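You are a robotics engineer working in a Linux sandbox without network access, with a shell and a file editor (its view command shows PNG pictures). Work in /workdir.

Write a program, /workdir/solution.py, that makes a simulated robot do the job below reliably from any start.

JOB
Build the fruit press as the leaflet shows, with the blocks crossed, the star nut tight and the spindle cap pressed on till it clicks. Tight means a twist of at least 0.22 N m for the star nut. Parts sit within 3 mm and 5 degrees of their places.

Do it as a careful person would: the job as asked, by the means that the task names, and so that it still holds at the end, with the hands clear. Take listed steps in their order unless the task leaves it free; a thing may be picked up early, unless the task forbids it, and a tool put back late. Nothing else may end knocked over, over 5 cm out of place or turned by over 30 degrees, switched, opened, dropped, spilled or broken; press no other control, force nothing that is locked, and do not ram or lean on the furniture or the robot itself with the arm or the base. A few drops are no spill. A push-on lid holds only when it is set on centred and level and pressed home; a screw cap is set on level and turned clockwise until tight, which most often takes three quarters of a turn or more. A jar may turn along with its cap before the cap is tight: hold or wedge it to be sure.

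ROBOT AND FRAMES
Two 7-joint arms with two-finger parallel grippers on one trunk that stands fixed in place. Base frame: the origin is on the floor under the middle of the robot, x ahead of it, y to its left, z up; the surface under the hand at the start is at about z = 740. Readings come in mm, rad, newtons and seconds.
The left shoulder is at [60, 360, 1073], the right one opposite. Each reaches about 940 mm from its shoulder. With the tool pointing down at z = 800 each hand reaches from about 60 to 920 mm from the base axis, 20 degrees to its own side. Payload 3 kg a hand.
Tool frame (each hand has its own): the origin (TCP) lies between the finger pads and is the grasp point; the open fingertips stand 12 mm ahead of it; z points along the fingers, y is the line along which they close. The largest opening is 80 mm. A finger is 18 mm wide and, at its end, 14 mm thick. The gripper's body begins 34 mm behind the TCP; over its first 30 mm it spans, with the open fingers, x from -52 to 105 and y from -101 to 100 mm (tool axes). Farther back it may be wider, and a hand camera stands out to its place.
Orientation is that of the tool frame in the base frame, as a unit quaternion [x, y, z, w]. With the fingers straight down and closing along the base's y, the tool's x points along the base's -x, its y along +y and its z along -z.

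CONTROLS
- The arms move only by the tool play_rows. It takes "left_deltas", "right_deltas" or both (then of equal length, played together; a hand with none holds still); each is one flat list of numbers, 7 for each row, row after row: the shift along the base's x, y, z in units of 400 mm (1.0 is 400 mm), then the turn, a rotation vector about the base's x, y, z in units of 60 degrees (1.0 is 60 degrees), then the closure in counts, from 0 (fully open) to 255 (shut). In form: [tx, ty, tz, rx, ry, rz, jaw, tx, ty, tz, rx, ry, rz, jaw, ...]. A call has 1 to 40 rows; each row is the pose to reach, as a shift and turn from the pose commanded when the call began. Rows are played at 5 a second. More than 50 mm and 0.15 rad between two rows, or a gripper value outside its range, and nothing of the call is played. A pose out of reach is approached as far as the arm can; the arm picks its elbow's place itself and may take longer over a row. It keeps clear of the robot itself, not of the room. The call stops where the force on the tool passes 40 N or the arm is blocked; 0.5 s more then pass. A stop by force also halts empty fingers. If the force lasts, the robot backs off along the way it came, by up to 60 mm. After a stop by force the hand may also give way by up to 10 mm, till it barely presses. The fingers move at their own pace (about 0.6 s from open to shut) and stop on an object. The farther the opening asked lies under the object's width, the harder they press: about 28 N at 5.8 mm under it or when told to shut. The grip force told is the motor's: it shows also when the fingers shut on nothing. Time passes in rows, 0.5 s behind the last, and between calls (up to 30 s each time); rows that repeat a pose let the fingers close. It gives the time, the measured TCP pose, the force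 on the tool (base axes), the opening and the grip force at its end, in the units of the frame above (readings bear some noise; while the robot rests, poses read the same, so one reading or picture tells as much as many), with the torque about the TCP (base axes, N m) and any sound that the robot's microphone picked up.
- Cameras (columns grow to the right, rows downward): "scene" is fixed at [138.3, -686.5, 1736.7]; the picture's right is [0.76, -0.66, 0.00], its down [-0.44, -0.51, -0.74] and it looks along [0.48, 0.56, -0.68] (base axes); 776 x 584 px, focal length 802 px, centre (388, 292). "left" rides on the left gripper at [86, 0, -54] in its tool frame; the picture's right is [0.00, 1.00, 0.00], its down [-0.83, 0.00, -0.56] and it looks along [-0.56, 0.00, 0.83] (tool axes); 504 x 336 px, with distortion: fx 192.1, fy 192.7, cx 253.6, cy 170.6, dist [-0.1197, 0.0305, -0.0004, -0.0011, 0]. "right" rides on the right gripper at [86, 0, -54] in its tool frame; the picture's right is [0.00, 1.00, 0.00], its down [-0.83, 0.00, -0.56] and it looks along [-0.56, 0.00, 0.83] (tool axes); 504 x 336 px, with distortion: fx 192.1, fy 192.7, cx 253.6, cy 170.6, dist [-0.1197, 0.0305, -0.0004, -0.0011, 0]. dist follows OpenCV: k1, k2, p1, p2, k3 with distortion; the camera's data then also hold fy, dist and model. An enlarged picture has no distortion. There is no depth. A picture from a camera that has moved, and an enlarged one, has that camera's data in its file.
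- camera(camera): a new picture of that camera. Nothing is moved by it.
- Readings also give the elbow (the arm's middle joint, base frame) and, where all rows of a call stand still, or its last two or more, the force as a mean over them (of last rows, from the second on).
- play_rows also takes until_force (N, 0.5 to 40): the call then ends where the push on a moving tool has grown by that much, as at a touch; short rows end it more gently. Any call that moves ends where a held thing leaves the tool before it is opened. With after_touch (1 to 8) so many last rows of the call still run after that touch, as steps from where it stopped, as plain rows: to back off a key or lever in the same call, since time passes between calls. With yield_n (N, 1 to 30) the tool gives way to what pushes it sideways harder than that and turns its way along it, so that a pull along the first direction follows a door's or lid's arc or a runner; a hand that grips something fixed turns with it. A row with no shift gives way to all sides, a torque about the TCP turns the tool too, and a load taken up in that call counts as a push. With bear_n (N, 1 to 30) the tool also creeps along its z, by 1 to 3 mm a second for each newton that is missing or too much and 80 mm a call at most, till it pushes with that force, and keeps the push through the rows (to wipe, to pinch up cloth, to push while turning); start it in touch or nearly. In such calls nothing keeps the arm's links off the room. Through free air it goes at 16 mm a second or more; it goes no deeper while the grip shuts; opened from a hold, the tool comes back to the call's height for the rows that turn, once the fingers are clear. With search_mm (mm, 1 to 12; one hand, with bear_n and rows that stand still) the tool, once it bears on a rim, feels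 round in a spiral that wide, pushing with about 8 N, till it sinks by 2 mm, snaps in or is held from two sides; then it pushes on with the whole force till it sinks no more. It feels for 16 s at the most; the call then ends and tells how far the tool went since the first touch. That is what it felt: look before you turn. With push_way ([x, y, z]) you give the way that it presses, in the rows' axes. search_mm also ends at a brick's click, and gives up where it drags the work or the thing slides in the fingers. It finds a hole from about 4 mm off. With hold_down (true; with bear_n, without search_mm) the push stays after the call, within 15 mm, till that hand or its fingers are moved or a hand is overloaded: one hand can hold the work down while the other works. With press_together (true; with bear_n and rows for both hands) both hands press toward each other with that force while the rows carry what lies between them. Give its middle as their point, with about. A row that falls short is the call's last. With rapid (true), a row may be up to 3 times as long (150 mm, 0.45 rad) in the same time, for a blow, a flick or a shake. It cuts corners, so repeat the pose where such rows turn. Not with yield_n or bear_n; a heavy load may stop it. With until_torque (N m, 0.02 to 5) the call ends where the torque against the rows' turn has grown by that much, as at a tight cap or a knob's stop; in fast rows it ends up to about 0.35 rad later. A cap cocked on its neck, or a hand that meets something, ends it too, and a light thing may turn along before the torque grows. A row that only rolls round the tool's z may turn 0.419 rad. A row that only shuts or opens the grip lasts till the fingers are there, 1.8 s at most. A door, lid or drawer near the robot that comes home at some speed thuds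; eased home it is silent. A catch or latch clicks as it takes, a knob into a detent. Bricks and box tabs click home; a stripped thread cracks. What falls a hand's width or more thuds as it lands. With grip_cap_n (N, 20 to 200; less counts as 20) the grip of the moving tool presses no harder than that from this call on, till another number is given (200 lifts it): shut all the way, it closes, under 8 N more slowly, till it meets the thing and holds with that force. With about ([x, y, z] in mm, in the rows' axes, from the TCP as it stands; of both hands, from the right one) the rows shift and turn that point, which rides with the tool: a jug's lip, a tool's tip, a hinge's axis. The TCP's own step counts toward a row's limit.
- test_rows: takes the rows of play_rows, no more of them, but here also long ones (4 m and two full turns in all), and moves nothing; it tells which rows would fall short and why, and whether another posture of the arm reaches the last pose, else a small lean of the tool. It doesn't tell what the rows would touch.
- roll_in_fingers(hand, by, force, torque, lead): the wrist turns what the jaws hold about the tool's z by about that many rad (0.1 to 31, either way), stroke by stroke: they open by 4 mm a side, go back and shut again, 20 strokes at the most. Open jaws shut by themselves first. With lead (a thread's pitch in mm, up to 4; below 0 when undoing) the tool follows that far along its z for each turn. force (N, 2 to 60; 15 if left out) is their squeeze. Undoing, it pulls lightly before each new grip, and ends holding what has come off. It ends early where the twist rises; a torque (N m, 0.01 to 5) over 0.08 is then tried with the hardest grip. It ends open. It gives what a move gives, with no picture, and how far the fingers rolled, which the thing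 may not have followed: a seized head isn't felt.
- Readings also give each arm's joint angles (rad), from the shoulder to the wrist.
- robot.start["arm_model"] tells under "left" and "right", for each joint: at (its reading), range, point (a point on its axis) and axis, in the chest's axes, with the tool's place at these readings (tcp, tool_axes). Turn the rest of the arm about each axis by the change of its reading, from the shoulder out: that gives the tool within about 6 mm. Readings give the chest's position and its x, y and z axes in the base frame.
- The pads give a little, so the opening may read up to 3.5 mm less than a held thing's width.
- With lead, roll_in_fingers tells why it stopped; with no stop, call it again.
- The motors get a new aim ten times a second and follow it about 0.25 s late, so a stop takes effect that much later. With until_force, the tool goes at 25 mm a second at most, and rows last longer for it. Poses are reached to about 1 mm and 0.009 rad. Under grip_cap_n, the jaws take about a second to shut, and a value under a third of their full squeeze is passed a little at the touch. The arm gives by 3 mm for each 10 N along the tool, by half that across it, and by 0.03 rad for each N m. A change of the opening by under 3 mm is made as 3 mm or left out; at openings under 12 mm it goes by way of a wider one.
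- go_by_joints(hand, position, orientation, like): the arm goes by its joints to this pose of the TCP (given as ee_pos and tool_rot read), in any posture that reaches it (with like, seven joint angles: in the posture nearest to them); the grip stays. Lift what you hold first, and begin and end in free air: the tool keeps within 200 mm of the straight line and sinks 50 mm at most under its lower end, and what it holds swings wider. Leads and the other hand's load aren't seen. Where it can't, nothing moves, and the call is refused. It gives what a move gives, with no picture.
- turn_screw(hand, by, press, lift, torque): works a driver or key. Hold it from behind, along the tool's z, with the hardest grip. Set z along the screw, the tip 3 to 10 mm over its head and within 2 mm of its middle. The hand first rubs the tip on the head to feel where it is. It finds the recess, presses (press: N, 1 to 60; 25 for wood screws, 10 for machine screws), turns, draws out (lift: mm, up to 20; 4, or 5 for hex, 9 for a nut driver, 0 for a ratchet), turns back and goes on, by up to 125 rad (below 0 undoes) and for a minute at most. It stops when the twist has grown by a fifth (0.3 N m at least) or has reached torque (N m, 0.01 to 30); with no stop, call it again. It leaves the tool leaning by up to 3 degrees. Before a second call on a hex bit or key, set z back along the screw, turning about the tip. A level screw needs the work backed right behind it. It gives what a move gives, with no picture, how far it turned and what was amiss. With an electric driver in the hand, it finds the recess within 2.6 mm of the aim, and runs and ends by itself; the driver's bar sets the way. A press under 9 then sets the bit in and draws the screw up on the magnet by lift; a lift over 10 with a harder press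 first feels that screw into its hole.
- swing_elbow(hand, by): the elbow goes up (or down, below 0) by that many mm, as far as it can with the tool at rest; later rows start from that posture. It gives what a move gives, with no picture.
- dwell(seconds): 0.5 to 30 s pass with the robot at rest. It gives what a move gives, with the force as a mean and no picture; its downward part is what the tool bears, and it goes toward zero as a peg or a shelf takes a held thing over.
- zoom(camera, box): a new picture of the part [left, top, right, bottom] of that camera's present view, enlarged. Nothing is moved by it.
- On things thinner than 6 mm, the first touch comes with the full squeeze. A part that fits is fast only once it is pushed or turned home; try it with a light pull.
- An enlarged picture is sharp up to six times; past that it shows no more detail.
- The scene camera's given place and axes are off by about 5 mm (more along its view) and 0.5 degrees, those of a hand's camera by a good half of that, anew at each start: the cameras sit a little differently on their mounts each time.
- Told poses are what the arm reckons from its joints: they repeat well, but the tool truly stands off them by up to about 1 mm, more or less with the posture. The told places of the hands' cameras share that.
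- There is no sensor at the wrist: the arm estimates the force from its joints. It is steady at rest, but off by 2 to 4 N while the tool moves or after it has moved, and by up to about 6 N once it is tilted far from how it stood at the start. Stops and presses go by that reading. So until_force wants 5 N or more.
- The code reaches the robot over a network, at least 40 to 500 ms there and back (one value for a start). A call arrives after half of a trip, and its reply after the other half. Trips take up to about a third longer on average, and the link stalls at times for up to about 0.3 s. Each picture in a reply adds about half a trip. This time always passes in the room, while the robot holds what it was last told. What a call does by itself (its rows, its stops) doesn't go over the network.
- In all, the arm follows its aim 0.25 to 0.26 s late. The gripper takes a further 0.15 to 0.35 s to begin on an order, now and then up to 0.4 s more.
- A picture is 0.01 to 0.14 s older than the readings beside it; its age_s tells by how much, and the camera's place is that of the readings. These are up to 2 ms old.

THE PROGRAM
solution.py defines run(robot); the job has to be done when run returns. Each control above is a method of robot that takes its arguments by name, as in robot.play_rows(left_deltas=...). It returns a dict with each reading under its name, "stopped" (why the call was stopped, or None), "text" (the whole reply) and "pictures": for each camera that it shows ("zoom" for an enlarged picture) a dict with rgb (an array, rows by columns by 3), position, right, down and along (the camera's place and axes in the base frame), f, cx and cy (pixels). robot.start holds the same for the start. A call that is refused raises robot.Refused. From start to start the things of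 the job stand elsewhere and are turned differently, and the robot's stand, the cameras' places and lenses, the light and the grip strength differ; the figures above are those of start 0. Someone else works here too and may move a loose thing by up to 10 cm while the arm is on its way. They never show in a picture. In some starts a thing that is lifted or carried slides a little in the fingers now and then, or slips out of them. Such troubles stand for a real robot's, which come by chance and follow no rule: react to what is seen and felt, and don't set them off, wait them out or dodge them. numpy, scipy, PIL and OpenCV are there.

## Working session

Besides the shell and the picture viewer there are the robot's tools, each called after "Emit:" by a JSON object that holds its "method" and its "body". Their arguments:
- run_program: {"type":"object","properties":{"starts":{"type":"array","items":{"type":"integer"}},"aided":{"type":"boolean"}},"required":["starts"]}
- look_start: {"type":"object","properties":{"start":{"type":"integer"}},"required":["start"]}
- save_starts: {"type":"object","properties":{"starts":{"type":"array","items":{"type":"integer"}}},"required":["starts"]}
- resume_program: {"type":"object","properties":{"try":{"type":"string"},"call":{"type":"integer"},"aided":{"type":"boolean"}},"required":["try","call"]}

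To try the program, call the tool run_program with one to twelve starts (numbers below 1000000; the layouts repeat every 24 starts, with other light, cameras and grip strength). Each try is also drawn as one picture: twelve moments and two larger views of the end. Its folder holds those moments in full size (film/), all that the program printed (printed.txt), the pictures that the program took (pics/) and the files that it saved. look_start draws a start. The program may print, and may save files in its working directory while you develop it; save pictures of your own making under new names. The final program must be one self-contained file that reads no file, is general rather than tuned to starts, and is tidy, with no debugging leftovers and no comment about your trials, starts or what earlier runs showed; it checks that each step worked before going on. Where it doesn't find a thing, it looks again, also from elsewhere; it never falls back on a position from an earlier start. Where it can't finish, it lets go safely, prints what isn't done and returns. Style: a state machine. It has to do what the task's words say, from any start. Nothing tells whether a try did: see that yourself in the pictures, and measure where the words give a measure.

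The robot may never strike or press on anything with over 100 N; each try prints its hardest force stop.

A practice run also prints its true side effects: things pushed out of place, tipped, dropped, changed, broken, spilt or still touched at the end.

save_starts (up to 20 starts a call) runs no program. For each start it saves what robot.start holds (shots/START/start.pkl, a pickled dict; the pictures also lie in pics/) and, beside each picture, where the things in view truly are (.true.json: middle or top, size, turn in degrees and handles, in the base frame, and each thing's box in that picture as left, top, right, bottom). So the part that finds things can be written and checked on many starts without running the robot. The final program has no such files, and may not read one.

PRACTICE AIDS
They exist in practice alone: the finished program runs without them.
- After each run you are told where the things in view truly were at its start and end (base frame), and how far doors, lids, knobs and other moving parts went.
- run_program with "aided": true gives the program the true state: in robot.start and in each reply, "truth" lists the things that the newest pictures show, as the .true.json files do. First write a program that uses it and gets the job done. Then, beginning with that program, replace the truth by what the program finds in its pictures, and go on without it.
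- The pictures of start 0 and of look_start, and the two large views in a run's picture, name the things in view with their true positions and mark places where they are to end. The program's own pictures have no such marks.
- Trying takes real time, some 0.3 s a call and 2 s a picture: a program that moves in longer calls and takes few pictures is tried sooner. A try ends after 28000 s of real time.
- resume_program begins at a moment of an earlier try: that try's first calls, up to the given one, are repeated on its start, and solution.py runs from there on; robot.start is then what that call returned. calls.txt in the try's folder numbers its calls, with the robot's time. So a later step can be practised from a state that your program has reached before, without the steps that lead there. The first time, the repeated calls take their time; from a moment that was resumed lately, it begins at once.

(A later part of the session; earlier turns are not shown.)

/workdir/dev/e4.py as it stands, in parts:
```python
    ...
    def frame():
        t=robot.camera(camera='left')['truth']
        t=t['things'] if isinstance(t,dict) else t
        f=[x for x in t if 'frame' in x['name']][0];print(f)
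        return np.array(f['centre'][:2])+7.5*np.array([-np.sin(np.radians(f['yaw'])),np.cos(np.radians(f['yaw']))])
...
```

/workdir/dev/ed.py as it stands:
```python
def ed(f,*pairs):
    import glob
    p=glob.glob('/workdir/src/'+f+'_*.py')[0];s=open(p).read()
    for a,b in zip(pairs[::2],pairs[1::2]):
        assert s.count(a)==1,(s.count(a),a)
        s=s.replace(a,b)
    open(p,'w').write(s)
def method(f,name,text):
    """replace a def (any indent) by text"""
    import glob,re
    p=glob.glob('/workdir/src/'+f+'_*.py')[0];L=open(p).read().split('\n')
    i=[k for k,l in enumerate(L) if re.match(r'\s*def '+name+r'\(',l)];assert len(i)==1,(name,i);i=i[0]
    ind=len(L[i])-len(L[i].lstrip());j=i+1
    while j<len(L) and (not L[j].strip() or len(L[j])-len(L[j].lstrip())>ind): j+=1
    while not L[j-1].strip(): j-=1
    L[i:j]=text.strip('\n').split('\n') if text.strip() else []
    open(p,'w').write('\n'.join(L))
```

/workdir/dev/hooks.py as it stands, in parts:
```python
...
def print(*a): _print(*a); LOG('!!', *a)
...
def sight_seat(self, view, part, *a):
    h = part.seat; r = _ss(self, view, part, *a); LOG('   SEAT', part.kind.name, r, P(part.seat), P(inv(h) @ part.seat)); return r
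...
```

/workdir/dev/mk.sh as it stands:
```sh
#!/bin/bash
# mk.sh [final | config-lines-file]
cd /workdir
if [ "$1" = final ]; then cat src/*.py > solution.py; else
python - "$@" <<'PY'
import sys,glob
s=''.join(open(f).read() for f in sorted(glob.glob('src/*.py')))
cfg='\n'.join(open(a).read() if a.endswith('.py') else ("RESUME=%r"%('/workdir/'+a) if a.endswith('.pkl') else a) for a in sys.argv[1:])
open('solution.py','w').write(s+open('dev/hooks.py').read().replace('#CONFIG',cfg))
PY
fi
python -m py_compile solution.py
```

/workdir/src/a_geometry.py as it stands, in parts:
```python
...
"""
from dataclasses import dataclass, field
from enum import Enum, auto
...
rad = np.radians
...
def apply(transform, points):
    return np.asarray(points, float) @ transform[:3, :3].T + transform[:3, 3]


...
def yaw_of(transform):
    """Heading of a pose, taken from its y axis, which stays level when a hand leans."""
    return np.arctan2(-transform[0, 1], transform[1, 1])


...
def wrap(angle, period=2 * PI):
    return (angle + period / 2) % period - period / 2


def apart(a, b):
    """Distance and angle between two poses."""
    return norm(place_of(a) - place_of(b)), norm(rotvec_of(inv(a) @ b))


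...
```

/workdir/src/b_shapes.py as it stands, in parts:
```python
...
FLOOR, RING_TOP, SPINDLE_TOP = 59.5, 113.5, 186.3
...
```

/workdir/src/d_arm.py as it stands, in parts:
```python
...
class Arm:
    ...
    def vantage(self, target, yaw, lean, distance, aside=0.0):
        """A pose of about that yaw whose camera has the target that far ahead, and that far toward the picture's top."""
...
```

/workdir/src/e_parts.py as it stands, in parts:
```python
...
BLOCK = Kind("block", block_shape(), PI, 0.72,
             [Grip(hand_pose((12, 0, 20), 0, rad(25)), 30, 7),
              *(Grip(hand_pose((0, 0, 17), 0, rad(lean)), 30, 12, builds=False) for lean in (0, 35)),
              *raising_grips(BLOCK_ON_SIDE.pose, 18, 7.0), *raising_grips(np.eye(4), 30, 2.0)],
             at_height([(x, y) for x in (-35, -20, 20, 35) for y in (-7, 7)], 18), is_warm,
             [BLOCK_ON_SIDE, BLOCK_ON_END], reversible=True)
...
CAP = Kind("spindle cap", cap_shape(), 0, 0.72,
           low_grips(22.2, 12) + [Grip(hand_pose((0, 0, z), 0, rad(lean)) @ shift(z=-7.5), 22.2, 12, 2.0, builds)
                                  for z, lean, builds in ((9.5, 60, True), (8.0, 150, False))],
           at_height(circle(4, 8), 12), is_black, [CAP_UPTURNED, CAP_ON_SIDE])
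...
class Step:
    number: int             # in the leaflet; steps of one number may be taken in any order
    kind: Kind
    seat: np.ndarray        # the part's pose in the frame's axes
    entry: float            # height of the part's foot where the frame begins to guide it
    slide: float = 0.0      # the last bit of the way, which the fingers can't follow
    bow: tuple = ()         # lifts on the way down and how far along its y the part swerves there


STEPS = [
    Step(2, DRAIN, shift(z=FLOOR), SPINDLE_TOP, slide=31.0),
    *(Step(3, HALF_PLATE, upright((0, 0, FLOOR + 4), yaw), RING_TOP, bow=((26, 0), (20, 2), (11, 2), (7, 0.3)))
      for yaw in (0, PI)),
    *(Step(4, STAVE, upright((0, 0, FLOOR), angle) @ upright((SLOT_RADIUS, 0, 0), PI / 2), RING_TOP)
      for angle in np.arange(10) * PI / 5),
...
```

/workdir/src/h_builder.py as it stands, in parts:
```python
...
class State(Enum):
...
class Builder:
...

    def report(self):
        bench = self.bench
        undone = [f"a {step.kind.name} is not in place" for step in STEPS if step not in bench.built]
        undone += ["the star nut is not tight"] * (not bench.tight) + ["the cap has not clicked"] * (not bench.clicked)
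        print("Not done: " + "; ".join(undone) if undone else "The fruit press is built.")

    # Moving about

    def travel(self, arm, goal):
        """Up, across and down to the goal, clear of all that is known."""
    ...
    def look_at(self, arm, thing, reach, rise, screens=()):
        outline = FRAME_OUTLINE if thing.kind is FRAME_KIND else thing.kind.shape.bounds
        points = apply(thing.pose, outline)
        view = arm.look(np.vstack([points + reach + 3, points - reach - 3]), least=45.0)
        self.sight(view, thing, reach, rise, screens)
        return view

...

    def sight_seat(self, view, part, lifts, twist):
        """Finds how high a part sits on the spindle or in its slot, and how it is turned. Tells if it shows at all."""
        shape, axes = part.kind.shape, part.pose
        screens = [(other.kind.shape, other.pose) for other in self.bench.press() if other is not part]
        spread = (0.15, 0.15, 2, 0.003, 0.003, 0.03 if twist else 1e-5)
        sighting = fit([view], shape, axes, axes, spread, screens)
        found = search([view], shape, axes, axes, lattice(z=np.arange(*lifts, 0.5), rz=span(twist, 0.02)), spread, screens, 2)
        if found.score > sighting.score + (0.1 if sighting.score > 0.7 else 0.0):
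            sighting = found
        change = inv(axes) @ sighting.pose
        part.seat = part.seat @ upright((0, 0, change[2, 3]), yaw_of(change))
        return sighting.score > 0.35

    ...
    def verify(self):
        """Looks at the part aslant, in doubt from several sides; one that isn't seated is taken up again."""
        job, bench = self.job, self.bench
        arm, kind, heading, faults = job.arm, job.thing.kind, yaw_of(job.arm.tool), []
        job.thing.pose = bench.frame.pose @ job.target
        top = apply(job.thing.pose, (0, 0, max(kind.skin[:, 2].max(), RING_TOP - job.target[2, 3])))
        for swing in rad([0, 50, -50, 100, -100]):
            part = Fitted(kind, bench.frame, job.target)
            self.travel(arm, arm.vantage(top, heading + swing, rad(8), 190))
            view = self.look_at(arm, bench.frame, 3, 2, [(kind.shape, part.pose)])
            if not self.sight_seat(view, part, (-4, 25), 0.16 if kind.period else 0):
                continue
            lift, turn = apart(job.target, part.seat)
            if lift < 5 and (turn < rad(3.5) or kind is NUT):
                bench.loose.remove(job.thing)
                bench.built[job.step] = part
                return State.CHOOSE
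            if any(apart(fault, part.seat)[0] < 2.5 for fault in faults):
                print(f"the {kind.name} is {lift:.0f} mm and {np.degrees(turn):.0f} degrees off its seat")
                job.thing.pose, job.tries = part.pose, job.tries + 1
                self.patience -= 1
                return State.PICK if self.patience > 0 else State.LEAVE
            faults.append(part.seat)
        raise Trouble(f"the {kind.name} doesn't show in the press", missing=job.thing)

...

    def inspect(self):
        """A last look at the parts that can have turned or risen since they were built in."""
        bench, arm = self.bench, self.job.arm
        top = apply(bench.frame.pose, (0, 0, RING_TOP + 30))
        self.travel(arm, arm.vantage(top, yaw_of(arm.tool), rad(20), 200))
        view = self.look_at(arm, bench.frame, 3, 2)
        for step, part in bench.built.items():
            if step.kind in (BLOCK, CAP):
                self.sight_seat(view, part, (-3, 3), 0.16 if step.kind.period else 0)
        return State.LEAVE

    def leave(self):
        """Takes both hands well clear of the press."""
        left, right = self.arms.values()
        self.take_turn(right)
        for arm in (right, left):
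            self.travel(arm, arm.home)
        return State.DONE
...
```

```bash
cd /workdir; grep -E "^==|^!!|examined" runs/032_start46/log.txt | grep -v CHOOSE | cut -c1-150; for d in runs/029_start{36,37,39,41,43,44,45,47} runs/032_start46; do echo $d; awk '/== INSPECT/{p=1} p&&/SEAT|fit #/' $d/log.txt | cut -c1-120 | grep -v frame; done 2>&1 | head -70
```

```text
== PICK #869 t0 cpu1 spindle cap left grip 2 (579.0 480.1 742.0|-0.0 0.0 -60.0) -> (-0.0 0.0 178.0|0.0 -0.0 -40.0) cost 0.3
!! pick: the spindle cap doesn't show where it was
== RECOVER #873 t1650 cpu3
== EXAMINE #874 t1654 cpu3
   examined (581.8 475.4 747.1|-21.1 -32.2 -57.5)
== PICK #883 t1668 cpu7 spindle cap left grip 2 (581.8 475.4 747.1|-21.1 -32.2 -57.5) -> (-0.0 0.0 178.0|0.0 -0.0 -40.0) cost 0.3
== INSERT #892 t1687 cpu9
== PRESS #901 t1701 cpu9
== VERIFY #903 t1705 cpu9
== INSPECT #906 t1707 cpu10
== LEAVE #908 t1709 cpu10
!! The fruit press is built.
runs/029_start36
    fit #749 block 0.85/61 (617.9 -52.5 851.3|-0.1 0.1 164.9)
   SEAT block True (0.0 0.0 110.7|-0.0 -0.0 -89.6) (0.0 0.0 0.0|-0.0 0.0 0.3)
   SEAT block True (0.0 0.0 129.6|-0.0 -0.0 -178.4) (-0.0 0.0 0.4|0.0 -0.0 1.8)
    fit #749 spindle 0.97/89 (617.7 -52.6 918.1|-0.0 0.0 164.6)
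   SEAT spindle cap True (0.0 -0.0 177.6|-0.0 0.0 -90.0) (0.0 0.0 -0.3|-0.0 0.0 -0.0)
runs/029_start37
    fit #729 block 0.75/72 (631.7 17.6 851.0|-0.0 -0.0 -178.8)
   SEAT block True (-0.0 0.0 111.3|0.0 -0.0 -90.5) (0.0 0.0 0.2|0.0 0.0 -0.1)
   SEAT block True (0.0 0.0 127.4|-0.0 0.0 -179.7) (0.0 -0.0 -2.1|0.0 -0.0 -0.1)
    fit #729 spindle 0.84/89 (631.7 17.2 917.1|-0.0 0.1 -128.4)
   SEAT spindle cap True (-0.0 0.0 177.5|0.0 0.0 -40.0) (-0.0 0.0 -0.3|-0.0 0.0 0.0)
runs/029_start39
    fit #740 block 0.55/75 (629.9 52.1 851.9|-0.1 -0.1 172.8)
   SEAT block True (-0.0 0.0 111.6|0.0 0.0 -90.3) (-0.0 -0.0 0.7|0.0 -0.0 -0.3)
    fit #740 block 0.83/84 (630.1 52.3 868.6|0.0 -0.0 84.9)
   SEAT block True (-0.0 0.0 128.3|0.0 -0.0 -178.2) (0.0 0.0 -1.1|0.0 0.0 1.7)
    fit #740 spindle 0.89/89 (630.0 52.0 917.9|0.0 -0.0 -126.9)
   SEAT spindle cap True (-0.0 0.0 177.5|0.0 -0.0 -30.0) (0.0 0.0 -0.3|-0.0 0.0 -0.0)
runs/029_start41
    fit #719 block 0.77/73 (629.6 89.5 850.7|0.1 -0.0 -177.5)
    fit #719 block 0.78/74 (629.6 89.5 850.4|0.1 -0.0 -177.5)
   SEAT block True (0.0 -0.0 110.0|0.0 -0.0 -90.7) (0.0 -0.0 -0.8|0.0 0.0 -0.2)
   SEAT block True (0.0 -0.0 127.9|-0.0 0.0 179.6) (0.0 0.0 -1.1|-0.0 -0.0 -0.6)
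    fit #719 spindle 0.90/89 (629.9 89.3 917.9|-0.0 0.0 -116.8)
   SEAT spindle cap True (0.0 0.0 177.3|0.0 -0.0 -30.0) (0.0 -0.0 -0.2|-0.0 -0.0 0.0)
runs/029_start43
    fit #898 block 0.92/76 (643.9 -16.9 850.8|-0.0 -0.1 -16.8)
   SEAT block True (-0.0 0.0 110.6|-0.0 -0.0 90.0) (0.0 0.0 0.4|0.0 -0.0 0.0)
   SEAT block True (-0.0 -0.0 129.5|0.0 -0.0 179.6) (0.0 0.0 0.3|0.0 0.0 -0.2)
    fit #898 spindle 0.94/89 (644.3 -16.8 917.9|0.0 0.0 123.2)
   SEAT spindle cap True (0.0 -0.0 177.7|-0.0 0.0 -130.0) (0.0 -0.0 0.1|0.0 0.0 0.0)
runs/029_start44
    fit #875 block 0.73/60 (632.2 27.1 848.8|0.1 -0.1 177.6)
   SEAT block True (-0.0 0.0 109.5|-0.0 0.0 -89.4) (-0.0 0.0 -0.4|0.0 0.0 0.0)
    fit #875 block 0.84/86 (632.4 27.5 868.0|-0.1 -0.0 86.4)
   SEAT block True (0.0 0.0 128.7|0.0 0.0 179.4) (-0.0 0.0 -0.5|-0.0 0.0 -0.3)
    fit #875 spindle 0.96/89 (632.1 27.2 917.2|-0.1 0.1 177.1)
   SEAT spindle cap True (-0.0 -0.0 177.9|0.0 -0.0 -90.0) (0.0 0.0 -0.4|0.0 0.0 -0.0)
runs/029_start45
    fit #817 block 0.81/73 (630.4 66.7 850.6|0.1 0.1 -178.3)
   SEAT block True (-0.0 -0.0 110.4|-0.0 -0.0 -89.9) (-0.0 0.0 -0.5|-0.0 -0.0 -0.2)
   SEAT block True (-0.0 0.0 128.0|-0.0 -0.0 179.2) (0.0 -0.0 -1.3|0.0 -0.0 -0.7)
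    fit #817 spindle 0.98/88 (630.7 66.5 917.9|-0.0 0.1 -118.4)
   SEAT spindle cap True (-0.0 -0.0 177.7|-0.0 -0.0 -30.0) (0.0 0.0 0.1|0.0 0.0 -0.0)
runs/029_start47
    fit #763 block 0.64/67 (645.6 -12.6 851.5|0.0 -0.1 169.1)
   SEAT block True (0.0 0.0 110.3|0.0 -0.0 -90.1) (0.0 0.0 0.7|-0.0 0.0 -0.2)
    fit #763 block 0.65/80 (645.9 -12.2 869.3|0.0 0.1 79.1)
    fit #763 block 0.68/78 (645.8 -12.2 869.2|0.0 0.1 79.1)
   SEAT block True (0.0 0.0 128.1|0.0 -0.0 179.9) (0.0 0.0 -1.3|0.0 0.0 -0.3)
    fit #763 spindle 0.89/88 (645.4 -12.4 918.6|0.1 -0.0 -130.8)
   SEAT spindle cap True (0.0 -0.0 177.4|-0.0 -0.0 -30.0) (0.0 0.0 -0.2|0.0 -0.0 -0.0)
runs/032_start46
    fit #908 block 0.70/70 (636.3 70.0 850.7|-0.0 -0.0 179.1)
   SEAT block True (-0.0 -0.0 110.6|0.0 -0.0 -89.2) (0.0 -0.0 0.0|0.0 -0.0 0.4)
   SEAT block False (0.0 0.0 129.9|-0.0 0.0 8.6) (0.0 0.0 1.8|-0.0 0.0 8.5)
    fit #908 spindle 0.97/89 (636.4 69.9 917.3|-0.0 0.1 -131.7)
   SEAT spindle cap True (-0.0 0.0 177.2|0.0 -0.0 -40.0) (0.0 0.0 0.0|0.0 0.0 0.0)
```

```bash
cd /workdir; cat > dev/t.py <<'EOF'
from ed import *
method('h','inspect','''
    def inspect(self):
        """A last look, in doubt from several sides, at the parts that can have turned or risen since they were built in."""
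        bench, arm = self.bench, self.job.arm
        top, heading = apply(bench.frame.pose, (0, 0, RING_TOP + 30)), yaw_of(arm.tool)
        unsure = [step for step in STEPS if step.kind in (BLOCK, CAP)]
        for swing in rad([0, 50, -50]):
            self.travel(arm, arm.vantage(top, heading + swing, rad(20), 200))
            view = self.look_at(arm, bench.frame, 3, 2)
            unsure = [step for step in unsure for part in [bench.built[step]]
                      if not (self.sight_seat(view, part, (-3, 3)) and step.accepts(part.seat))]
            if not unsure:
                break
        for step in unsure:
            del bench.built[step]
        return State.LEAVE
''')
method('h','report','''
    def report(self):
        bench = self.bench
        counts = Counter(step.kind.name for step in STEPS if step not in bench.built)
        undone = [f"{count} x {name} not in place" for name, count in counts.items()]
        undone += ["the star nut is not tight"] * (not bench.tight) + ["the cap has not clicked"] * (not bench.clicked)
        print("Not done: " + "; ".join(undone) if undone else "The fruit press is built.")
''')
ed('h','def sight_seat(self, view, part, lifts, twist):','def sight_seat(self, view, part, lifts, twist=0.16):',
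'''        shape, axes = part.kind.shape, part.pose
''','''        shape, axes, twist = part.kind.shape, part.pose, twist if part.kind.period else 0.0
''','part, (-4, 25), 0.16 if kind.period else 0)','part, (-4, 25))')
ed('a','from dataclasses import','from collections import Counter\nfrom dataclasses import')
ed('e','''    bow: tuple = ()         # lifts on the way down and how far along its y the part swerves there
''','''    bow: tuple = ()         # lifts on the way down and how far along its y the part swerves there

    def accepts(self, seat):
        """Whether a part that sits so is within 3 mm and 5 degrees of its place."""
        turn = wrap(yaw_of(seat) - yaw_of(self.seat), self.kind.period) if self.kind.period else 0.0
        return apart(seat, self.seat)[0] <= 3 and abs(turn) <= rad(5)
''')
EOF
cd dev; python t.py; cd ..; dev/mk.sh; rm -rf bak/src_033; cp -r src bak/src_033
```

```text
(no output)
```

Emit:
{"method": "run_program", "body": {"starts": [48,49,50,51,52,53,54,55,56,57,58,59]}}

```text
start 48: the program ran to its end; ended at 1932 s after 860 calls; force stops 0; side effects: none; picture: runs/033_start48/film.png
truly, at the start (base frame, mm): fruit press frame middle [744.0, 91.0, 833.0], turned -83.0 degrees; press stave middle [820.0, 490.0, 790.0], turned 0.0 degrees; press stave middle [820.0, 440.0, 790.0], turned 0.0 degrees; press stave middle [820.0, 390.0, 790.0], turned 0.0 degrees; press stave middle [820.0, 340.0, 790.0], turned 0.0 degrees; press stave middle [820.0, 290.0, 790.0], turned 0.0 degrees; press stave middle [745.0, 490.0, 790.0], turned 0.0 degrees; press stave middle [745.0, 440.0, 790.0], turned 0.0 degrees; press stave middle [745.0, 390.0, 790.0], turned 0.0 degrees; press stave middle [745.0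, 340.0, 790.0], turned 0.0 degrees; press stave middle [745.0, 290.0, 790.0], turned 0.0 degrees; drain plate middle [800.0, -113.0, 753.0], turned -90.0 degrees; half plate middle [829.0, -240.0, 767.0], turned -90.0 degrees; press block middle [700.0, -113.0, 753.0], turned -90.0 degrees; half plate middle [749.0, -240.0, 767.0], turned -90.0 degrees; press block middle [635.0, -113.0, 753.0], turned -90.0 degrees
truly, at the end (base frame, mm): fruit press frame middle [624.0, 83.0, 833.0], turned -82.0 degrees; press stave middle [657.0, 133.0, 840.0], turned -27.0 degrees; press stave middle [580.0, 59.0, 840.0], turned 116.0 degrees; press stave middle [638.0, 29.0, 840.0], turned 8.0 degrees; press stave middle [575.0, 93.0, 840.0], turned 80.0 degrees; press stave middle [685.0, 75.0, 840.0], turned 80.0 degrees; press stave middle [680.0, 109.0, 840.0], turned 116.0 degrees; press stave middle [604.0, 35.0, 840.0], turned -28.0 degrees; press stave middle [622.0, 139.0, 840.0], turned 8.0 degrees; press stave middle [591.0, 124.0, 840.0], turned 44.0 degrees; press stave middle [669.0, 44.0, 840.0], turned 44.0 degrees; drain plate middle [630.0, 85.0, 809.0], turned -92.0 degrees; half plate middle [654.0, 88.0, 827.0], turned -82.0 degrees; press block middle [630.0, 85.0, 877.0], turned 98.0 degrees; half plate middle [607.0, 81.0, 827.0], turned 98.0 degrees; press block middle [630.0, 84.0, 859.0], turned 8.0 degrees
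insert: the stave doesn't go in
pick: the block doesn't show where it was
examine: the block is not there
The fruit press is built.
built 18 calls 860 t 1931.5

start 49: the program ran to its end; ended at 735 s after 322 calls; force stops 0; side effects: none; picture: runs/033_start49/film.png
truly, at the start (base frame, mm): fruit press frame middle [735.0, 118.0, 833.0], turned -66.0 degrees; press stave middle [808.0, 486.0, 790.0], turned -3.0 degrees; press stave middle [805.0, 436.0, 790.0], turned -3.0 degrees; press stave middle [802.0, 386.0, 790.0], turned -3.0 degrees; press stave middle [799.0, 336.0, 790.0], turned -3.0 degrees; press stave middle [797.0, 286.0, 790.0], turned -3.0 degrees; press stave middle [733.0, 490.0, 790.0], turned -3.0 degrees; press stave middle [730.0, 440.0, 790.0], turned -3.0 degrees; press stave middle [727.0, 390.0, 790.0], turned -3.0 degrees; press stave middle [725.0, 340.0, 790.0], turned -3.0 degrees; press stave middle [722.0, 290.0, 790.0], turned -3.0 degrees; drain plate middle [804.0, -110.0, 753.0], turned -88.0 degrees; half plate middle [839.0, -236.0, 767.0], turned -88.0 degrees; press block middle [704.0, -114.0, 753.0], turned -88.0 degrees; half plate middle [759.0, -239.0, 767.0], turned -88.0 degrees; press block middle [640.0, -117.0, 753.0], turned -88.0 degrees
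truly, at the end (base frame, mm): fruit press frame middle [628.0, 113.0, 833.0], turned -66.0 degrees; press stave middle [808.0, 486.0, 790.0], turned -3.0 degrees; press stave middle [805.0, 436.0, 790.0], turned -3.0 degrees; press stave middle [802.0, 386.0, 790.0], turned -3.0 degrees; press stave middle [799.0, 336.0, 790.0], turned -3.0 degrees; press stave middle [797.0, 286.0, 790.0], turned -3.0 degrees; press stave middle [733.0, 490.0, 790.0], turned -3.0 degrees; press stave middle [730.0, 440.0, 790.0], turned -3.0 degrees; press stave middle [727.0, 390.0, 790.0], turned -3.0 degrees; press stave middle [725.0, 340.0, 790.0], turned -3.0 degrees; press stave middle [722.0, 290.0, 790.0], turned -3.0 degrees; drain plate middle [634.0, 115.0, 809.0], turned -83.0 degrees; half plate middle [691.0, -234.0, 767.0], turned 107.0 degrees; press block middle [704.0, -114.0, 753.0], turned -88.0 degrees; half plate middle [611.0, 106.0, 827.0], turned 114.0 degrees; press block middle [640.0, -117.0, 753.0], turned -88.0 degrees
set_down: the right arm stopped on its way: stopped in row 8 (right hand): the held thing left the tool; the commanded pose is now the measured one
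no hand can bring a half plate to its place
no hand can bring a half plate to its place
no hand can bring a half plate to its place
no hand can bring a half plate to its place
no hand can bring a half plate to its place
no hand can bring a half plate to its place
no hand can bring a half plate to its place
no hand can bring a half plate to its place
no hand can bring a half plate to its place
no hand can bring a half plate to its place
no hand can bring a half plate to its place
no hand can bring a half plate to its place
no hand can bring a half plate to its place
no hand can bring a half plate to its place
Not done: 1 x half plate not in place; 10 x stave not in place; 2 x block not in place; 1 x washer not in place; 1 x star nut not in place; 1 x spindle cap not in place; the star nut is not tight; the cap has not clicked
built 2 calls 322 t 735.0

start 50: the program ran to its end; ended at 1372 s after 740 calls; force stops 0; side effects: none; picture: runs/033_start50/film.png
truly, at the start (base frame, mm): fruit press frame middle [740.0, -16.0, 833.0], turned -102.0 degrees; press stave middle [793.0, 348.0, 790.0], turned 3.0 degrees; press stave middle [795.0, 298.0, 790.0], turned 3.0 degrees; press stave middle [798.0, 248.0, 790.0], turned 3.0 degrees; press stave middle [800.0, 198.0, 790.0], turned 3.0 degrees; press stave middle [803.0, 148.0, 790.0], turned 3.0 degrees; press stave middle [718.0, 344.0, 790.0], turned 3.0 degrees; press stave middle [720.0, 294.0, 790.0], turned 3.0 degrees; press stave middle [723.0, 244.0, 790.0], turned 3.0 degrees; press stave middle [726.0, 195.0, 790.0], turned 3.0 degrees; press stave middle [728.0, 145.0, 790.0], turned 3.0 degrees; drain plate middle [794.0, -249.0, 753.0], turned -85.0 degrees; half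 plate middle [835.0, -373.0, 767.0], turned -85.0 degrees; press block middle [695.0, -258.0, 753.0], turned -85.0 degrees; half plate middle [755.0, -380.0, 767.0], turned -85.0 degrees; press block middle [630.0, -264.0, 753.0], turned -85.0 degrees
truly, at the end (base frame, mm): fruit press frame middle [631.0, -46.0, 833.0], turned -102.0 degrees; press stave middle [693.0, -41.0, 840.0], turned -84.0 degrees; press stave middle [686.0, -75.0, 840.0], turned -120.0 degrees; press stave middle [648.0, 7.0, 840.0], turned -11.0 degrees; press stave middle [613.0, 3.0, 840.0], turned 25.0 degrees; press stave middle [660.0, -98.0, 840.0], turned 24.0 degrees; press stave middle [581.0, -54.0, 840.0], turned 97.0 degrees; press stave middle [595.0, -86.0, 840.0], turned -48.0 degrees; press stave middle [625.0, -102.0, 840.0], turned -11.0 degrees; press stave middle [588.0, -20.0, 840.0], turned 61.0 degrees; press stave middle [678.0, -10.0, 840.0], turned -47.0 degrees; drain plate middle [637.0, -48.0, 809.0], turned -96.0 degrees; half plate middle [660.0, -52.0, 827.0], turned -101.0 degrees; press block middle [637.0, -47.0, 877.0], turned 78.0 degrees; half plate middle [613.0, -42.0, 827.0], turned 78.0 degrees; press block middle [637.0, -47.0, 859.0], turned 168.0 degrees
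pick: the star nut doesn't show where it was
examine: the star nut is not there
The fruit press is built.
built 18 calls 740 t 1371.9

start 51: the program ran to its end; ended at 1954 s after 938 calls; force stops 0; side effects: none; picture: runs/033_start51/film.png
truly, at the start (base frame, mm): fruit press frame middle [726.0, -52.0, 833.0], turned -92.0 degrees; press stave middle [820.0, 340.0, 790.0], turned 0.0 degrees; press stave middle [820.0, 290.0, 790.0], turned 0.0 degrees; press stave middle [820.0, 240.0, 790.0], turned 0.0 degrees; press stave middle [820.0, 190.0, 790.0], turned 0.0 degrees; press stave middle [820.0, 140.0, 790.0], turned 0.0 degrees; press stave middle [745.0, 340.0, 790.0], turned 0.0 degrees; press stave middle [745.0, 290.0, 790.0], turned 0.0 degrees; press stave middle [745.0, 240.0, 790.0], turned 0.0 degrees; press stave middle [745.0, 190.0, 790.0], turned 0.0 degrees; press stave middle [745.0, 140.0, 790.0], turned 0.0 degrees; drain plate middle [809.0, -257.0, 753.0], turned -94.0 degrees; half plate middle [830.0, -386.0, 767.0], turned -94.0 degrees; press block middle [709.0, -251.0, 753.0], turned -94.0 degrees; half plate middle [751.0, -381.0, 767.0], turned -94.0 degrees; press block middle [645.0, -247.0, 753.0], turned -94.0 degrees
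truly, at the end (base frame, mm): fruit press frame middle [630.0, -35.0, 833.0], turned -92.0 degrees; press stave middle [690.0, -18.0, 840.0], turned -74.0 degrees; press stave middle [689.0, -53.0, 840.0], turned -111.0 degrees; press stave middle [637.0, 21.0, 840.0], turned -1.0 degrees; press stave middle [634.0, -91.0, 840.0], turned -1.0 degrees; press stave middle [604.0, 11.0, 840.0], turned 35.0 degrees; press stave middle [582.0, -51.0, 840.0], turned 106.0 degrees; press stave middle [670.0, 9.0, 840.0], turned -38.0 degrees; press stave middle [601.0, -79.0, 840.0], turned -38.0 degrees; press stave middle [583.0, -16.0, 840.0], turned 72.0 degrees; press stave middle [667.0, -81.0, 840.0], turned 34.0 degrees; drain plate middle [636.0, -35.0, 809.0], turned -105.0 degrees; half plate middle [660.0, -35.0, 827.0], turned -92.0 degrees; press block middle [636.0, -35.0, 877.0], turned 88.0 degrees; half plate middle [612.0, -33.0, 827.0], turned 88.0 degrees; press block middle [635.0, -34.0, 859.0], turned -2.0 degrees
insert: the right arm stopped on its way: stopped in row 5 (right hand): the held thing left the tool; the commanded pose is now the measured one
pick: the left arm stopped on its way: stopped in row 5 (left hand): the held thing left the tool; the commanded pose is now the measured one
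pick: the spindle cap lies otherwise than it seemed
set_down: the spindle cap doesn't show where it was
The fruit press is built.
built 18 calls 938 t 1953.7

start 52: the program ran to its end; ended at 1888 s after 808 calls; force stops 0; side effects: none; picture: runs/033_start52/film.png
truly, at the start (base frame, mm): fruit press frame middle [726.0, 108.0, 833.0], turned -92.0 degrees; press stave middle [820.0, 490.0, 790.0], turned 0.0 degrees; press stave middle [820.0, 440.0, 790.0], turned 0.0 degrees; press stave middle [820.0, 390.0, 790.0], turned 0.0 degrees; press stave middle [820.0, 340.0, 790.0], turned 0.0 degrees; press stave middle [820.0, 290.0, 790.0], turned 0.0 degrees; press stave middle [745.0, 490.0, 790.0], turned 0.0 degrees; press stave middle [745.0, 440.0, 790.0], turned 0.0 degrees; press stave middle [745.0, 390.0, 790.0], turned 0.0 degrees; press stave middle [745.0, 340.0, 790.0], turned 0.0 degrees; press stave middle [745.0, 290.0, 790.0], turned 0.0 degrees; drain plate middle [792.0, -105.0, 753.0], turned -84.0 degrees; half plate middle [834.0, -228.0, 767.0], turned -84.0 degrees; press block middle [692.0, -116.0, 753.0], turned -84.0 degrees; half plate middle [755.0, -236.0, 767.0], turned -84.0 degrees; press block middle [628.0, -123.0, 753.0], turned -84.0 degrees
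truly, at the end (base frame, mm): fruit press frame middle [627.0, 70.0, 833.0], turned -91.0 degrees; press stave middle [598.0, 26.0, 840.0], turned -37.0 degrees; press stave middle [579.0, 54.0, 840.0], turned 106.0 degrees; press stave middle [631.0, 14.0, 840.0], turned -2.0 degrees; press stave middle [580.0, 89.0, 840.0], turned 70.0 degrees; press stave middle [601.0, 116.0, 840.0], turned 34.0 degrees; press stave middle [666.0, 114.0, 840.0], turned -37.0 degrees; press stave middle [634.0, 126.0, 840.0], turned -2.0 degrees; press stave middle [686.0, 86.0, 840.0], turned 107.0 degrees; press stave middle [685.0, 51.0, 840.0], turned 71.0 degrees; press stave middle [664.0, 23.0, 840.0], turned 35.0 degrees; drain plate middle [632.0, 70.0, 809.0], turned -105.0 degrees; half plate middle [657.0, 70.0, 827.0], turned -91.0 degrees; press block middle [633.0, 71.0, 877.0], turned 90.0 degrees; half plate middle [609.0, 72.0, 827.0], turned 88.0 degrees; press block middle [632.0, 71.0, 859.0], turned -2.0 degrees
insert: the left arm stopped on its way: stopped in row 5 (left hand): the held thing left the tool; the commanded pose is now the measured one
pick: the block doesn't show where it was
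examine: the block is not there
The fruit press is built.
built 18 calls 808 t 1887.7

start 53: the program ran to its end; ended at 1475 s after 777 calls; force stops 0; side effects: none; picture: runs/033_start53/film.png
truly, at the start (base frame, mm): fruit press frame middle [745.0, -32.0, 833.0], turned -94.0 degrees; press stave middle [820.0, 340.0, 790.0], turned 0.0 degrees; press stave middle [820.0, 290.0, 790.0], turned 0.0 degrees; press stave middle [820.0, 240.0, 790.0], turned 0.0 degrees; press stave middle [820.0, 190.0, 790.0], turned 0.0 degrees; press stave middle [820.0, 140.0, 790.0], turned 0.0 degrees; press stave middle [745.0, 340.0, 790.0], turned 0.0 degrees; press stave middle [745.0, 290.0, 790.0], turned 0.0 degrees; press stave middle [745.0, 240.0, 790.0], turned 0.0 degrees; press stave middle [745.0, 190.0, 790.0], turned 0.0 degrees; press stave middle [745.0, 140.0, 790.0], turned 0.0 degrees; drain plate middle [805.0, -261.0, 753.0], turned -88.0 degrees; half plate middle [840.0, -387.0, 767.0], turned -88.0 degrees; press block middle [705.0, -265.0, 753.0], turned -88.0 degrees; half plate middle [760.0, -390.0, 767.0], turned -88.0 degrees; press block middle [640.0, -268.0, 753.0], turned -88.0 degrees
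truly, at the end (base frame, mm): fruit press frame middle [627.0, -44.0, 833.0], turned -94.0 degrees; press stave middle [688.0, -31.0, 840.0], turned -76.0 degrees; press stave middle [685.0, -66.0, 840.0], turned -113.0 degrees; press stave middle [596.0, -87.0, 840.0], turned -40.0 degrees; press stave middle [629.0, -100.0, 840.0], turned -5.0 degrees; press stave middle [603.0, 3.0, 840.0], turned 32.0 degrees; press stave middle [578.0, -58.0, 840.0], turned 104.0 degrees; press stave middle [669.0, -2.0, 840.0], turned -40.0 degrees; press stave middle [637.0, 12.0, 840.0], turned -4.0 degrees; press stave middle [581.0, -24.0, 840.0], turned 67.0 degrees; press stave middle [662.0, -92.0, 840.0], turned 31.0 degrees; drain plate middle [633.0, -45.0, 809.0], turned -102.0 degrees; half plate middle [658.0, -46.0, 827.0], turned -94.0 degrees; press block middle [633.0, -44.0, 877.0], turned 85.0 degrees; half plate middle [610.0, -42.0, 827.0], turned 85.0 degrees; press block middle [634.0, -44.0, 859.0], turned 176.0 degrees
pick: the half plate doesn't show where it was
examine: the half plate is not there
The fruit press is built.
built 18 calls 777 t 1475.2

start 54: the program ran to its end; ended at 1625 s after 749 calls; force stops 0; side effects: none; picture: runs/033_start54/film.png
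truly, at the start (base frame, mm): fruit press frame middle [749.0, 178.0, 833.0], turned -74.0 degrees; press stave middle [820.0, 540.0, 790.0], turned 0.0 degrees; press stave middle [820.0, 490.0, 790.0], turned 0.0 degrees; press stave middle [820.0, 440.0, 790.0], turned 0.0 degrees; press stave middle [820.0, 390.0, 790.0], turned 0.0 degrees; press stave middle [820.0, 340.0, 790.0], turned 0.0 degrees; press stave middle [745.0, 540.0, 790.0], turned 0.0 degrees; press stave middle [745.0, 490.0, 790.0], turned 0.0 degrees; press stave middle [745.0, 440.0, 790.0], turned 0.0 degrees; press stave middle [745.0, 390.0, 790.0], turned 0.0 degrees; press stave middle [745.0, 340.0, 790.0], turned 0.0 degrees; drain plate middle [815.0, -36.0, 753.0], turned -92.0 degrees; half plate middle [840.0, -164.0, 767.0], turned -92.0 degrees; press block middle [715.0, -33.0, 753.0], turned -92.0 degrees; half plate middle [760.0, -162.0, 767.0], turned -92.0 degrees; press block middle [650.0, -32.0, 753.0], turned -92.0 degrees
truly, at the end (base frame, mm): fruit press frame middle [641.0, 161.0, 833.0], turned -74.0 degrees; press stave middle [666.0, 215.0, 840.0], turned -20.0 degrees; press stave middle [601.0, 131.0, 840.0], turned 124.0 degrees; press stave middle [662.0, 108.0, 840.0], turned 16.0 degrees; press stave middle [703.0, 160.0, 840.0], turned 88.0 degrees; press stave middle [602.0, 197.0, 840.0], turned 52.0 degrees; press stave middle [693.0, 193.0, 840.0], turned 124.0 degrees; press stave middle [628.0, 110.0, 840.0], turned -20.0 degrees; press stave middle [631.0, 216.0, 840.0], turned 16.0 degrees; press stave middle [591.0, 164.0, 840.0], turned 88.0 degrees; press stave middle [691.0, 128.0, 840.0], turned 52.0 degrees; drain plate middle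 [647.0, 162.0, 809.0], turned -106.0 degrees; half plate middle [671.0, 169.0, 827.0], turned -74.0 degrees; press block middle [647.0, 162.0, 859.0], turned -164.0 degrees; half plate middle [624.0, 156.0, 827.0], turned 106.0 degrees; press block middle [647.0, 162.0, 877.0], turned 106.0 degrees
The fruit press is built.
built 18 calls 749 t 1625.0

start 55: the program ran to its end; ended at 1752 s after 886 calls; force stops 0; side effects: none; picture: runs/033_start55/film.png
truly, at the start (base frame, mm): fruit press frame middle [735.0, 60.0, 833.0], turned -90.0 degrees; press stave middle [820.0, 440.0, 790.0], turned 0.0 degrees; press stave middle [820.0, 390.0, 790.0], turned 0.0 degrees; press stave middle [820.0, 340.0, 790.0], turned 0.0 degrees; press stave middle [820.0, 290.0, 790.0], turned 0.0 degrees; press stave middle [820.0, 240.0, 790.0], turned 0.0 degrees; press stave middle [745.0, 440.0, 790.0], turned 0.0 degrees; press stave middle [745.0, 390.0, 790.0], turned 0.0 degrees; press stave middle [745.0, 340.0, 790.0], turned 0.0 degrees; press stave middle [745.0, 290.0, 790.0], turned 0.0 degrees; press stave middle [745.0, 240.0, 790.0], turned 0.0 degrees; drain plate middle [801.0, -148.0, 753.0], turned -90.0 degrees; half plate middle [830.0, -275.0, 767.0], turned -90.0 degrees; press block middle [701.0, -148.0, 753.0], turned -90.0 degrees; half plate middle [750.0, -275.0, 767.0], turned -90.0 degrees; press block middle [636.0, -148.0, 753.0], turned -90.0 degrees
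truly, at the end (base frame, mm): fruit press frame middle [627.0, 43.0, 833.0], turned -91.0 degrees; press stave middle [666.0, 88.0, 840.0], turned -37.0 degrees; press stave middle [634.0, 99.0, 840.0], turned 0.0 degrees; press stave middle [580.0, 26.0, 840.0], turned 107.0 degrees; press stave middle [580.0, 60.0, 840.0], turned 72.0 degrees; press stave middle [600.0, 88.0, 840.0], turned 35.0 degrees; press stave middle [686.0, 60.0, 840.0], turned -72.0 degrees; press stave middle [599.0, -2.0, 840.0], turned -37.0 degrees; press stave middle [632.0, -13.0, 840.0], turned 0.0 degrees; press stave middle [686.0, 24.0, 840.0], turned 72.0 degrees; press stave middle [665.0, -3.0, 840.0], turned 35.0 degrees; drain plate middle [634.0, 42.0, 809.0], turned -101.0 degrees; half plate middle [657.0, 43.0, 827.0], turned -90.0 degrees; press block middle [633.0, 43.0, 877.0], turned 89.0 degrees; half plate middle [609.0, 43.0, 827.0], turned 89.0 degrees; press block middle [633.0, 43.0, 859.0], turned -1.0 degrees
no hand can bring a star nut to its place
no hand can bring a star nut to its place
no hand can bring a star nut to its place
no hand can bring a star nut to its place
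no hand can bring a star nut to its place
no hand can bring a star nut to its place
no hand can bring a star nut to its place
no hand can bring a star nut to its place
no hand can bring a star nut to its place
no hand can bring a star nut to its place
no hand can bring a star nut to its place
no hand can bring a star nut to its place
no hand can bring a star nut to its place
no hand can bring a star nut to its place
Not done: 1 x star nut not in place; 1 x spindle cap not in place; the star nut is not tight; the cap has not clicked
built 16 calls 886 t 1752.4

start 56: the program ran to its end; ended at 1411 s after 791 calls; force stops 0; side effects: none; picture: runs/033_start56/film.png
truly, at the start (base frame, mm): fruit press frame middle [747.0, 46.0, 833.0], turned -77.0 degrees; press stave middle [819.0, 436.0, 790.0], turned -1.0 degrees; press stave middle [818.0, 386.0, 790.0], turned -1.0 degrees; press stave middle [818.0, 336.0, 790.0], turned -1.0 degrees; press stave middle [817.0, 286.0, 790.0], turned -1.0 degrees; press stave middle [817.0, 236.0, 790.0], turned -1.0 degrees; press stave middle [744.0, 437.0, 790.0], turned -1.0 degrees; press stave middle [743.0, 387.0, 790.0], turned -1.0 degrees; press stave middle [743.0, 337.0, 790.0], turned -1.0 degrees; press stave middle [742.0, 287.0, 790.0], turned -1.0 degrees; press stave middle [742.0, 237.0, 790.0], turned -1.0 degrees; drain plate middle [810.0, -162.0, 753.0], turned -92.0 degrees; half plate middle [834.0, -290.0, 767.0], turned -92.0 degrees; press block middle [710.0, -158.0, 753.0], turned -92.0 degrees; half plate middle [754.0, -287.0, 767.0], turned -92.0 degrees; press block middle [645.0, -155.0, 753.0], turned -92.0 degrees
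truly, at the end (base frame, mm): fruit press frame middle [637.0, 54.0, 833.0], turned -78.0 degrees; press stave middle [594.0, 27.0, 840.0], turned 120.0 degrees; press stave middle [666.0, 106.0, 840.0], turned -24.0 degrees; press stave middle [620.0, 5.0, 840.0], turned -24.0 degrees; press stave middle [588.0, 61.0, 840.0], turned 84.0 degrees; press stave middle [602.0, 93.0, 840.0], turned 48.0 degrees; press stave middle [692.0, 83.0, 840.0], turned 120.0 degrees; press stave middle [699.0, 50.0, 840.0], turned -97.0 degrees; press stave middle [585.0, 144.0, 754.0], turned -77.0 degrees; press stave middle [654.0, 0.0, 840.0], turned 12.0 degrees; press stave middle [685.0, 18.0, 840.0], turned 48.0 degrees; drain plate middle [644.0, 56.0, 809.0], turned -90.0 degrees; half plate middle [667.0, 61.0, 827.0], turned -79.0 degrees; press block middle [642.0, 56.0, 859.0], turned 12.0 degrees; half plate middle [620.0, 50.0, 827.0], turned 102.0 degrees; press block middle [644.0, 55.0, 877.0], turned 101.0 degrees
set_down: the right arm stopped on its way: stopped in row 9 (right hand): the held thing left the tool; the commanded pose is now the measured one
insert: the left arm stopped on its way: stopped in row 8 (left hand): the held thing left the tool; the commanded pose is now the measured one
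insert: the right arm stopped on its way: stopped in row 7 (right hand): the force on the tool changed by as much as was asked; the commanded pose now lies on the row's line, as far along as the tool got
The fruit press is built.
built 18 calls 791 t 1411.4

start 57: the program ran to its end; ended at 2311 s after 1129 calls; force stops 0; side effects: none; picture: runs/033_start57/film.png
truly, at the start (base frame, mm): fruit press frame middle [727.0, -44.0, 833.0], turned -92.0 degrees; press stave middle [820.0, 340.0, 790.0], turned 0.0 degrees; press stave middle [820.0, 290.0, 790.0], turned 0.0 degrees; press stave middle [820.0, 240.0, 790.0], turned 0.0 degrees; press stave middle [820.0, 190.0, 790.0], turned 0.0 degrees; press stave middle [820.0, 140.0, 790.0], turned 0.0 degrees; press stave middle [745.0, 340.0, 790.0], turned 0.0 degrees; press stave middle [745.0, 290.0, 790.0], turned 0.0 degrees; press stave middle [745.0, 240.0, 790.0], turned 0.0 degrees; press stave middle [745.0, 190.0, 790.0], turned 0.0 degrees; press stave middle [745.0, 140.0, 790.0], turned 0.0 degrees; drain plate middle [800.0, -263.0, 753.0], turned -90.0 degrees; half plate middle [829.0, -390.0, 767.0], turned -90.0 degrees; press block middle [700.0, -263.0, 753.0], turned -90.0 degrees; half plate middle [749.0, -390.0, 767.0], turned -90.0 degrees; press block middle [635.0, -263.0, 753.0], turned -90.0 degrees
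truly, at the end (base frame, mm): fruit press frame middle [632.0, -41.0, 833.0], turned -93.0 degrees; press stave middle [674.0, 2.0, 840.0], turned -39.0 degrees; press stave middle [584.0, -55.0, 840.0], turned 105.0 degrees; press stave middle [894.0, 151.0, 749.0], turned -100.0 degrees; press stave middle [635.0, -98.0, 840.0], turned -3.0 degrees; press stave middle [607.0, 5.0, 840.0], turned 33.0 degrees; press stave middle [691.0, -62.0, 840.0], turned -111.0 degrees; press stave middle [603.0, -84.0, 840.0], turned -38.0 degrees; press stave middle [641.0, 15.0, 840.0], turned -3.0 degrees; press stave middle [586.0, -22.0, 840.0], turned 69.0 degrees; press stave middle [669.0, -88.0, 840.0], turned 33.0 degrees; drain plate middle [639.0, -42.0, 809.0], turned 128.0 degrees; half plate middle [663.0, -43.0, 827.0], turned -93.0 degrees; press block middle [700.0, -263.0, 753.0], turned -90.0 degrees; half plate middle [615.0, -40.0, 827.0], turned 87.0 degrees; press block middle [635.0, -263.0, 753.0], turned -90.0 degrees
insert: the right arm stopped on its way: stopped in row 6 (right hand): the held thing left the tool; the commanded pose is now the measured one
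insert: the left arm stopped on its way: stopped in row 6 (left hand): the held thing left the tool; the commanded pose is now the measured one
pick: the left arm stopped on its way: stopped in row 5 (left hand): the held thing left the tool; the commanded pose is now the measured one
no hand can bring a stave to its place
pick: the stave doesn't show where it was
no hand can bring a stave to its place
pick: the stave doesn't show where it was
examine: the stave is not there
no hand can bring a stave to its place
no hand can bring a stave to its place
examine: the stave is not there
examine: the stave is not there
examine: the stave is not there
no hand can bring a stave to its place
examine: the stave is not there
examine: the stave is not there
no stave is in sight
no stave is in sight
Not done: 1 x stave not in place; 2 x block not in place; 1 x washer not in place; 1 x star nut not in place; 1 x spindle cap not in place; the star nut is not tight; the cap has not clicked
built 12 calls 1129 t 2310.8

start 58: the program ran to its end; ended at 1655 s after 813 calls; force stops 0; side effects: none; picture: runs/033_start58/film.png
truly, at the start (base frame, mm): fruit press frame middle [737.0, 17.0, 833.0], turned -97.0 degrees; press stave middle [791.0, 393.0, 790.0], turned 0.0 degrees; press stave middle [791.0, 343.0, 790.0], turned 0.0 degrees; press stave middle [791.0, 293.0, 790.0], turned 0.0 degrees; press stave middle [791.0, 243.0, 790.0], turned 0.0 degrees; press stave middle [790.0, 193.0, 790.0], turned 0.0 degrees; press stave middle [716.0, 393.0, 790.0], turned 0.0 degrees; press stave middle [716.0, 343.0, 790.0], turned 0.0 degrees; press stave middle [716.0, 293.0, 790.0], turned 0.0 degrees; press stave middle [716.0, 243.0, 790.0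], turned 0.0 degrees; press stave middle [715.0, 193.0, 790.0], turned 0.0 degrees; drain plate middle [806.0, -186.0, 753.0], turned -87.0 degrees; half plate middle [842.0, -311.0, 767.0], turned -87.0 degrees; press block middle [706.0, -192.0, 753.0], turned -87.0 degrees; half plate middle [762.0, -316.0, 767.0], turned -87.0 degrees; press block middle [641.0, -195.0, 753.0], turned -87.0 degrees
truly, at the end (base frame, mm): fruit press frame middle [621.0, -6.0, 833.0], turned -97.0 degrees; press stave middle [681.0, 4.0, 840.0], turned -80.0 degrees; press stave middle [678.0, -30.0, 840.0], turned -115.0 degrees; press stave middle [571.0, -18.0, 840.0], turned 101.0 degrees; press stave middle [620.0, -63.0, 840.0], turned -7.0 degrees; press stave middle [598.0, 42.0, 840.0], turned 29.0 degrees; press stave middle [664.0, 34.0, 840.0], turned -43.0 degrees; press stave middle [589.0, -48.0, 840.0], turned -43.0 degrees; press stave middle [632.0, 48.0, 840.0], turned -7.0 degrees; press stave middle [575.0, 16.0, 840.0], turned 65.0 degrees; press stave middle [654.0, -56.0, 840.0], turned 29.0 degrees; drain plate middle [627.0, -7.0, 809.0], turned -113.0 degrees; half plate middle [650.0, -9.0, 827.0], turned -97.0 degrees; press block middle [626.0, -6.0, 877.0], turned 83.0 degrees; half plate middle [602.0, -4.0, 827.0], turned 84.0 degrees; press block middle [626.0, -6.0, 859.0], turned 173.0 degrees
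The fruit press is built.
built 18 calls 813 t 1654.6

start 59: the program ran to its end; ended at 1886 s after 908 calls; force stops 0; side effects: none; picture: runs/033_start59/film.png
truly, at the start (base frame, mm): fruit press frame middle [745.0, 46.0, 833.0], turned -95.0 degrees; press stave middle [788.0, 445.0, 790.0], turned 2.0 degrees; press stave middle [790.0, 395.0, 790.0], turned 2.0 degrees; press stave middle [792.0, 345.0, 790.0], turned 2.0 degrees; press stave middle [793.0, 295.0, 790.0], turned 2.0 degrees; press stave middle [795.0, 245.0, 790.0], turned 2.0 degrees; press stave middle [713.0, 442.0, 790.0], turned 2.0 degrees; press stave middle [715.0, 392.0, 790.0], turned 2.0 degrees; press stave middle [717.0, 342.0, 790.0], turned 2.0 degrees; press stave middle [719.0, 292.0, 790.0], turned 2.0 degrees; press stave middle [720.0, 242.0, 790.0], turned 2.0 degrees; drain plate middle [817.0, -149.0, 753.0], turned -89.0 degrees; half plate middle [849.0, -275.0, 767.0], turned -89.0 degrees; press block middle [717.0, -151.0, 753.0], turned -89.0 degrees; half plate middle [769.0, -277.0, 767.0], turned -89.0 degrees; press block middle [652.0, -152.0, 753.0], turned -89.0 degrees
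truly, at the end (base frame, mm): fruit press frame middle [629.0, 26.0, 833.0], turned -96.0 degrees; press stave middle [597.0, -16.0, 840.0], turned -42.0 degrees; press stave middle [580.0, 13.0, 840.0], turned 103.0 degrees; press stave middle [629.0, -30.0, 840.0], turned -6.0 degrees; press stave middle [583.0, 48.0, 840.0], turned 66.0 degrees; press stave middle [686.0, 2.0, 840.0], turned 67.0 degrees; press stave middle [671.0, 67.0, 840.0], turned -42.0 degrees; press stave middle [640.0, 82.0, 840.0], turned -5.0 degrees; press stave middle [689.0, 37.0, 840.0], turned 102.0 degrees; press stave middle [606.0, 74.0, 840.0], turned 30.0 degrees; press stave middle [663.0, -23.0, 840.0], turned 31.0 degrees; drain plate middle [635.0, 26.0, 809.0], turned -115.0 degrees; half plate middle [658.0, 24.0, 827.0], turned -95.0 degrees; press block middle [635.0, 26.0, 877.0], turned 84.0 degrees; half plate middle [611.0, 28.0, 827.0], turned 85.0 degrees; press block middle [634.0, 26.0, 859.0], turned 174.0 degrees
insert: the right arm stopped on its way: stopped in row 5 (right hand): the held thing left the tool; the commanded pose is now the measured one
insert: the right arm stopped on its way: stopped in row 4 (right hand): the held thing left the tool; the commanded pose is now the measured one
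no hand can bring a half plate to its place
no hand can bring a half plate to its place
gauge: the left arm stopped on its way: stopped in row 9 (left hand): the held thing left the tool; the commanded pose is now the measured one
pick: the right arm stopped on its way: stopped in row 5 (right hand): the held thing left the tool; the commanded pose is now the measured one
pick: the washer doesn't show where it was
examine: the washer is not there
no hand can bring a washer to its place
no hand can bring a washer to its place
no hand can bring a washer to its place
no hand can bring a washer to its place
no hand can bring a washer to its place
no hand can bring a washer to its place
no hand can bring a washer to its place
no hand can bring a washer to its place
no hand can bring a washer to its place
Not done: 1 x washer not in place; 1 x star nut not in place; 1 x spindle cap not in place; the star nut is not tight; the cap has not clicked
built 15 calls 908 t 1886.1
```

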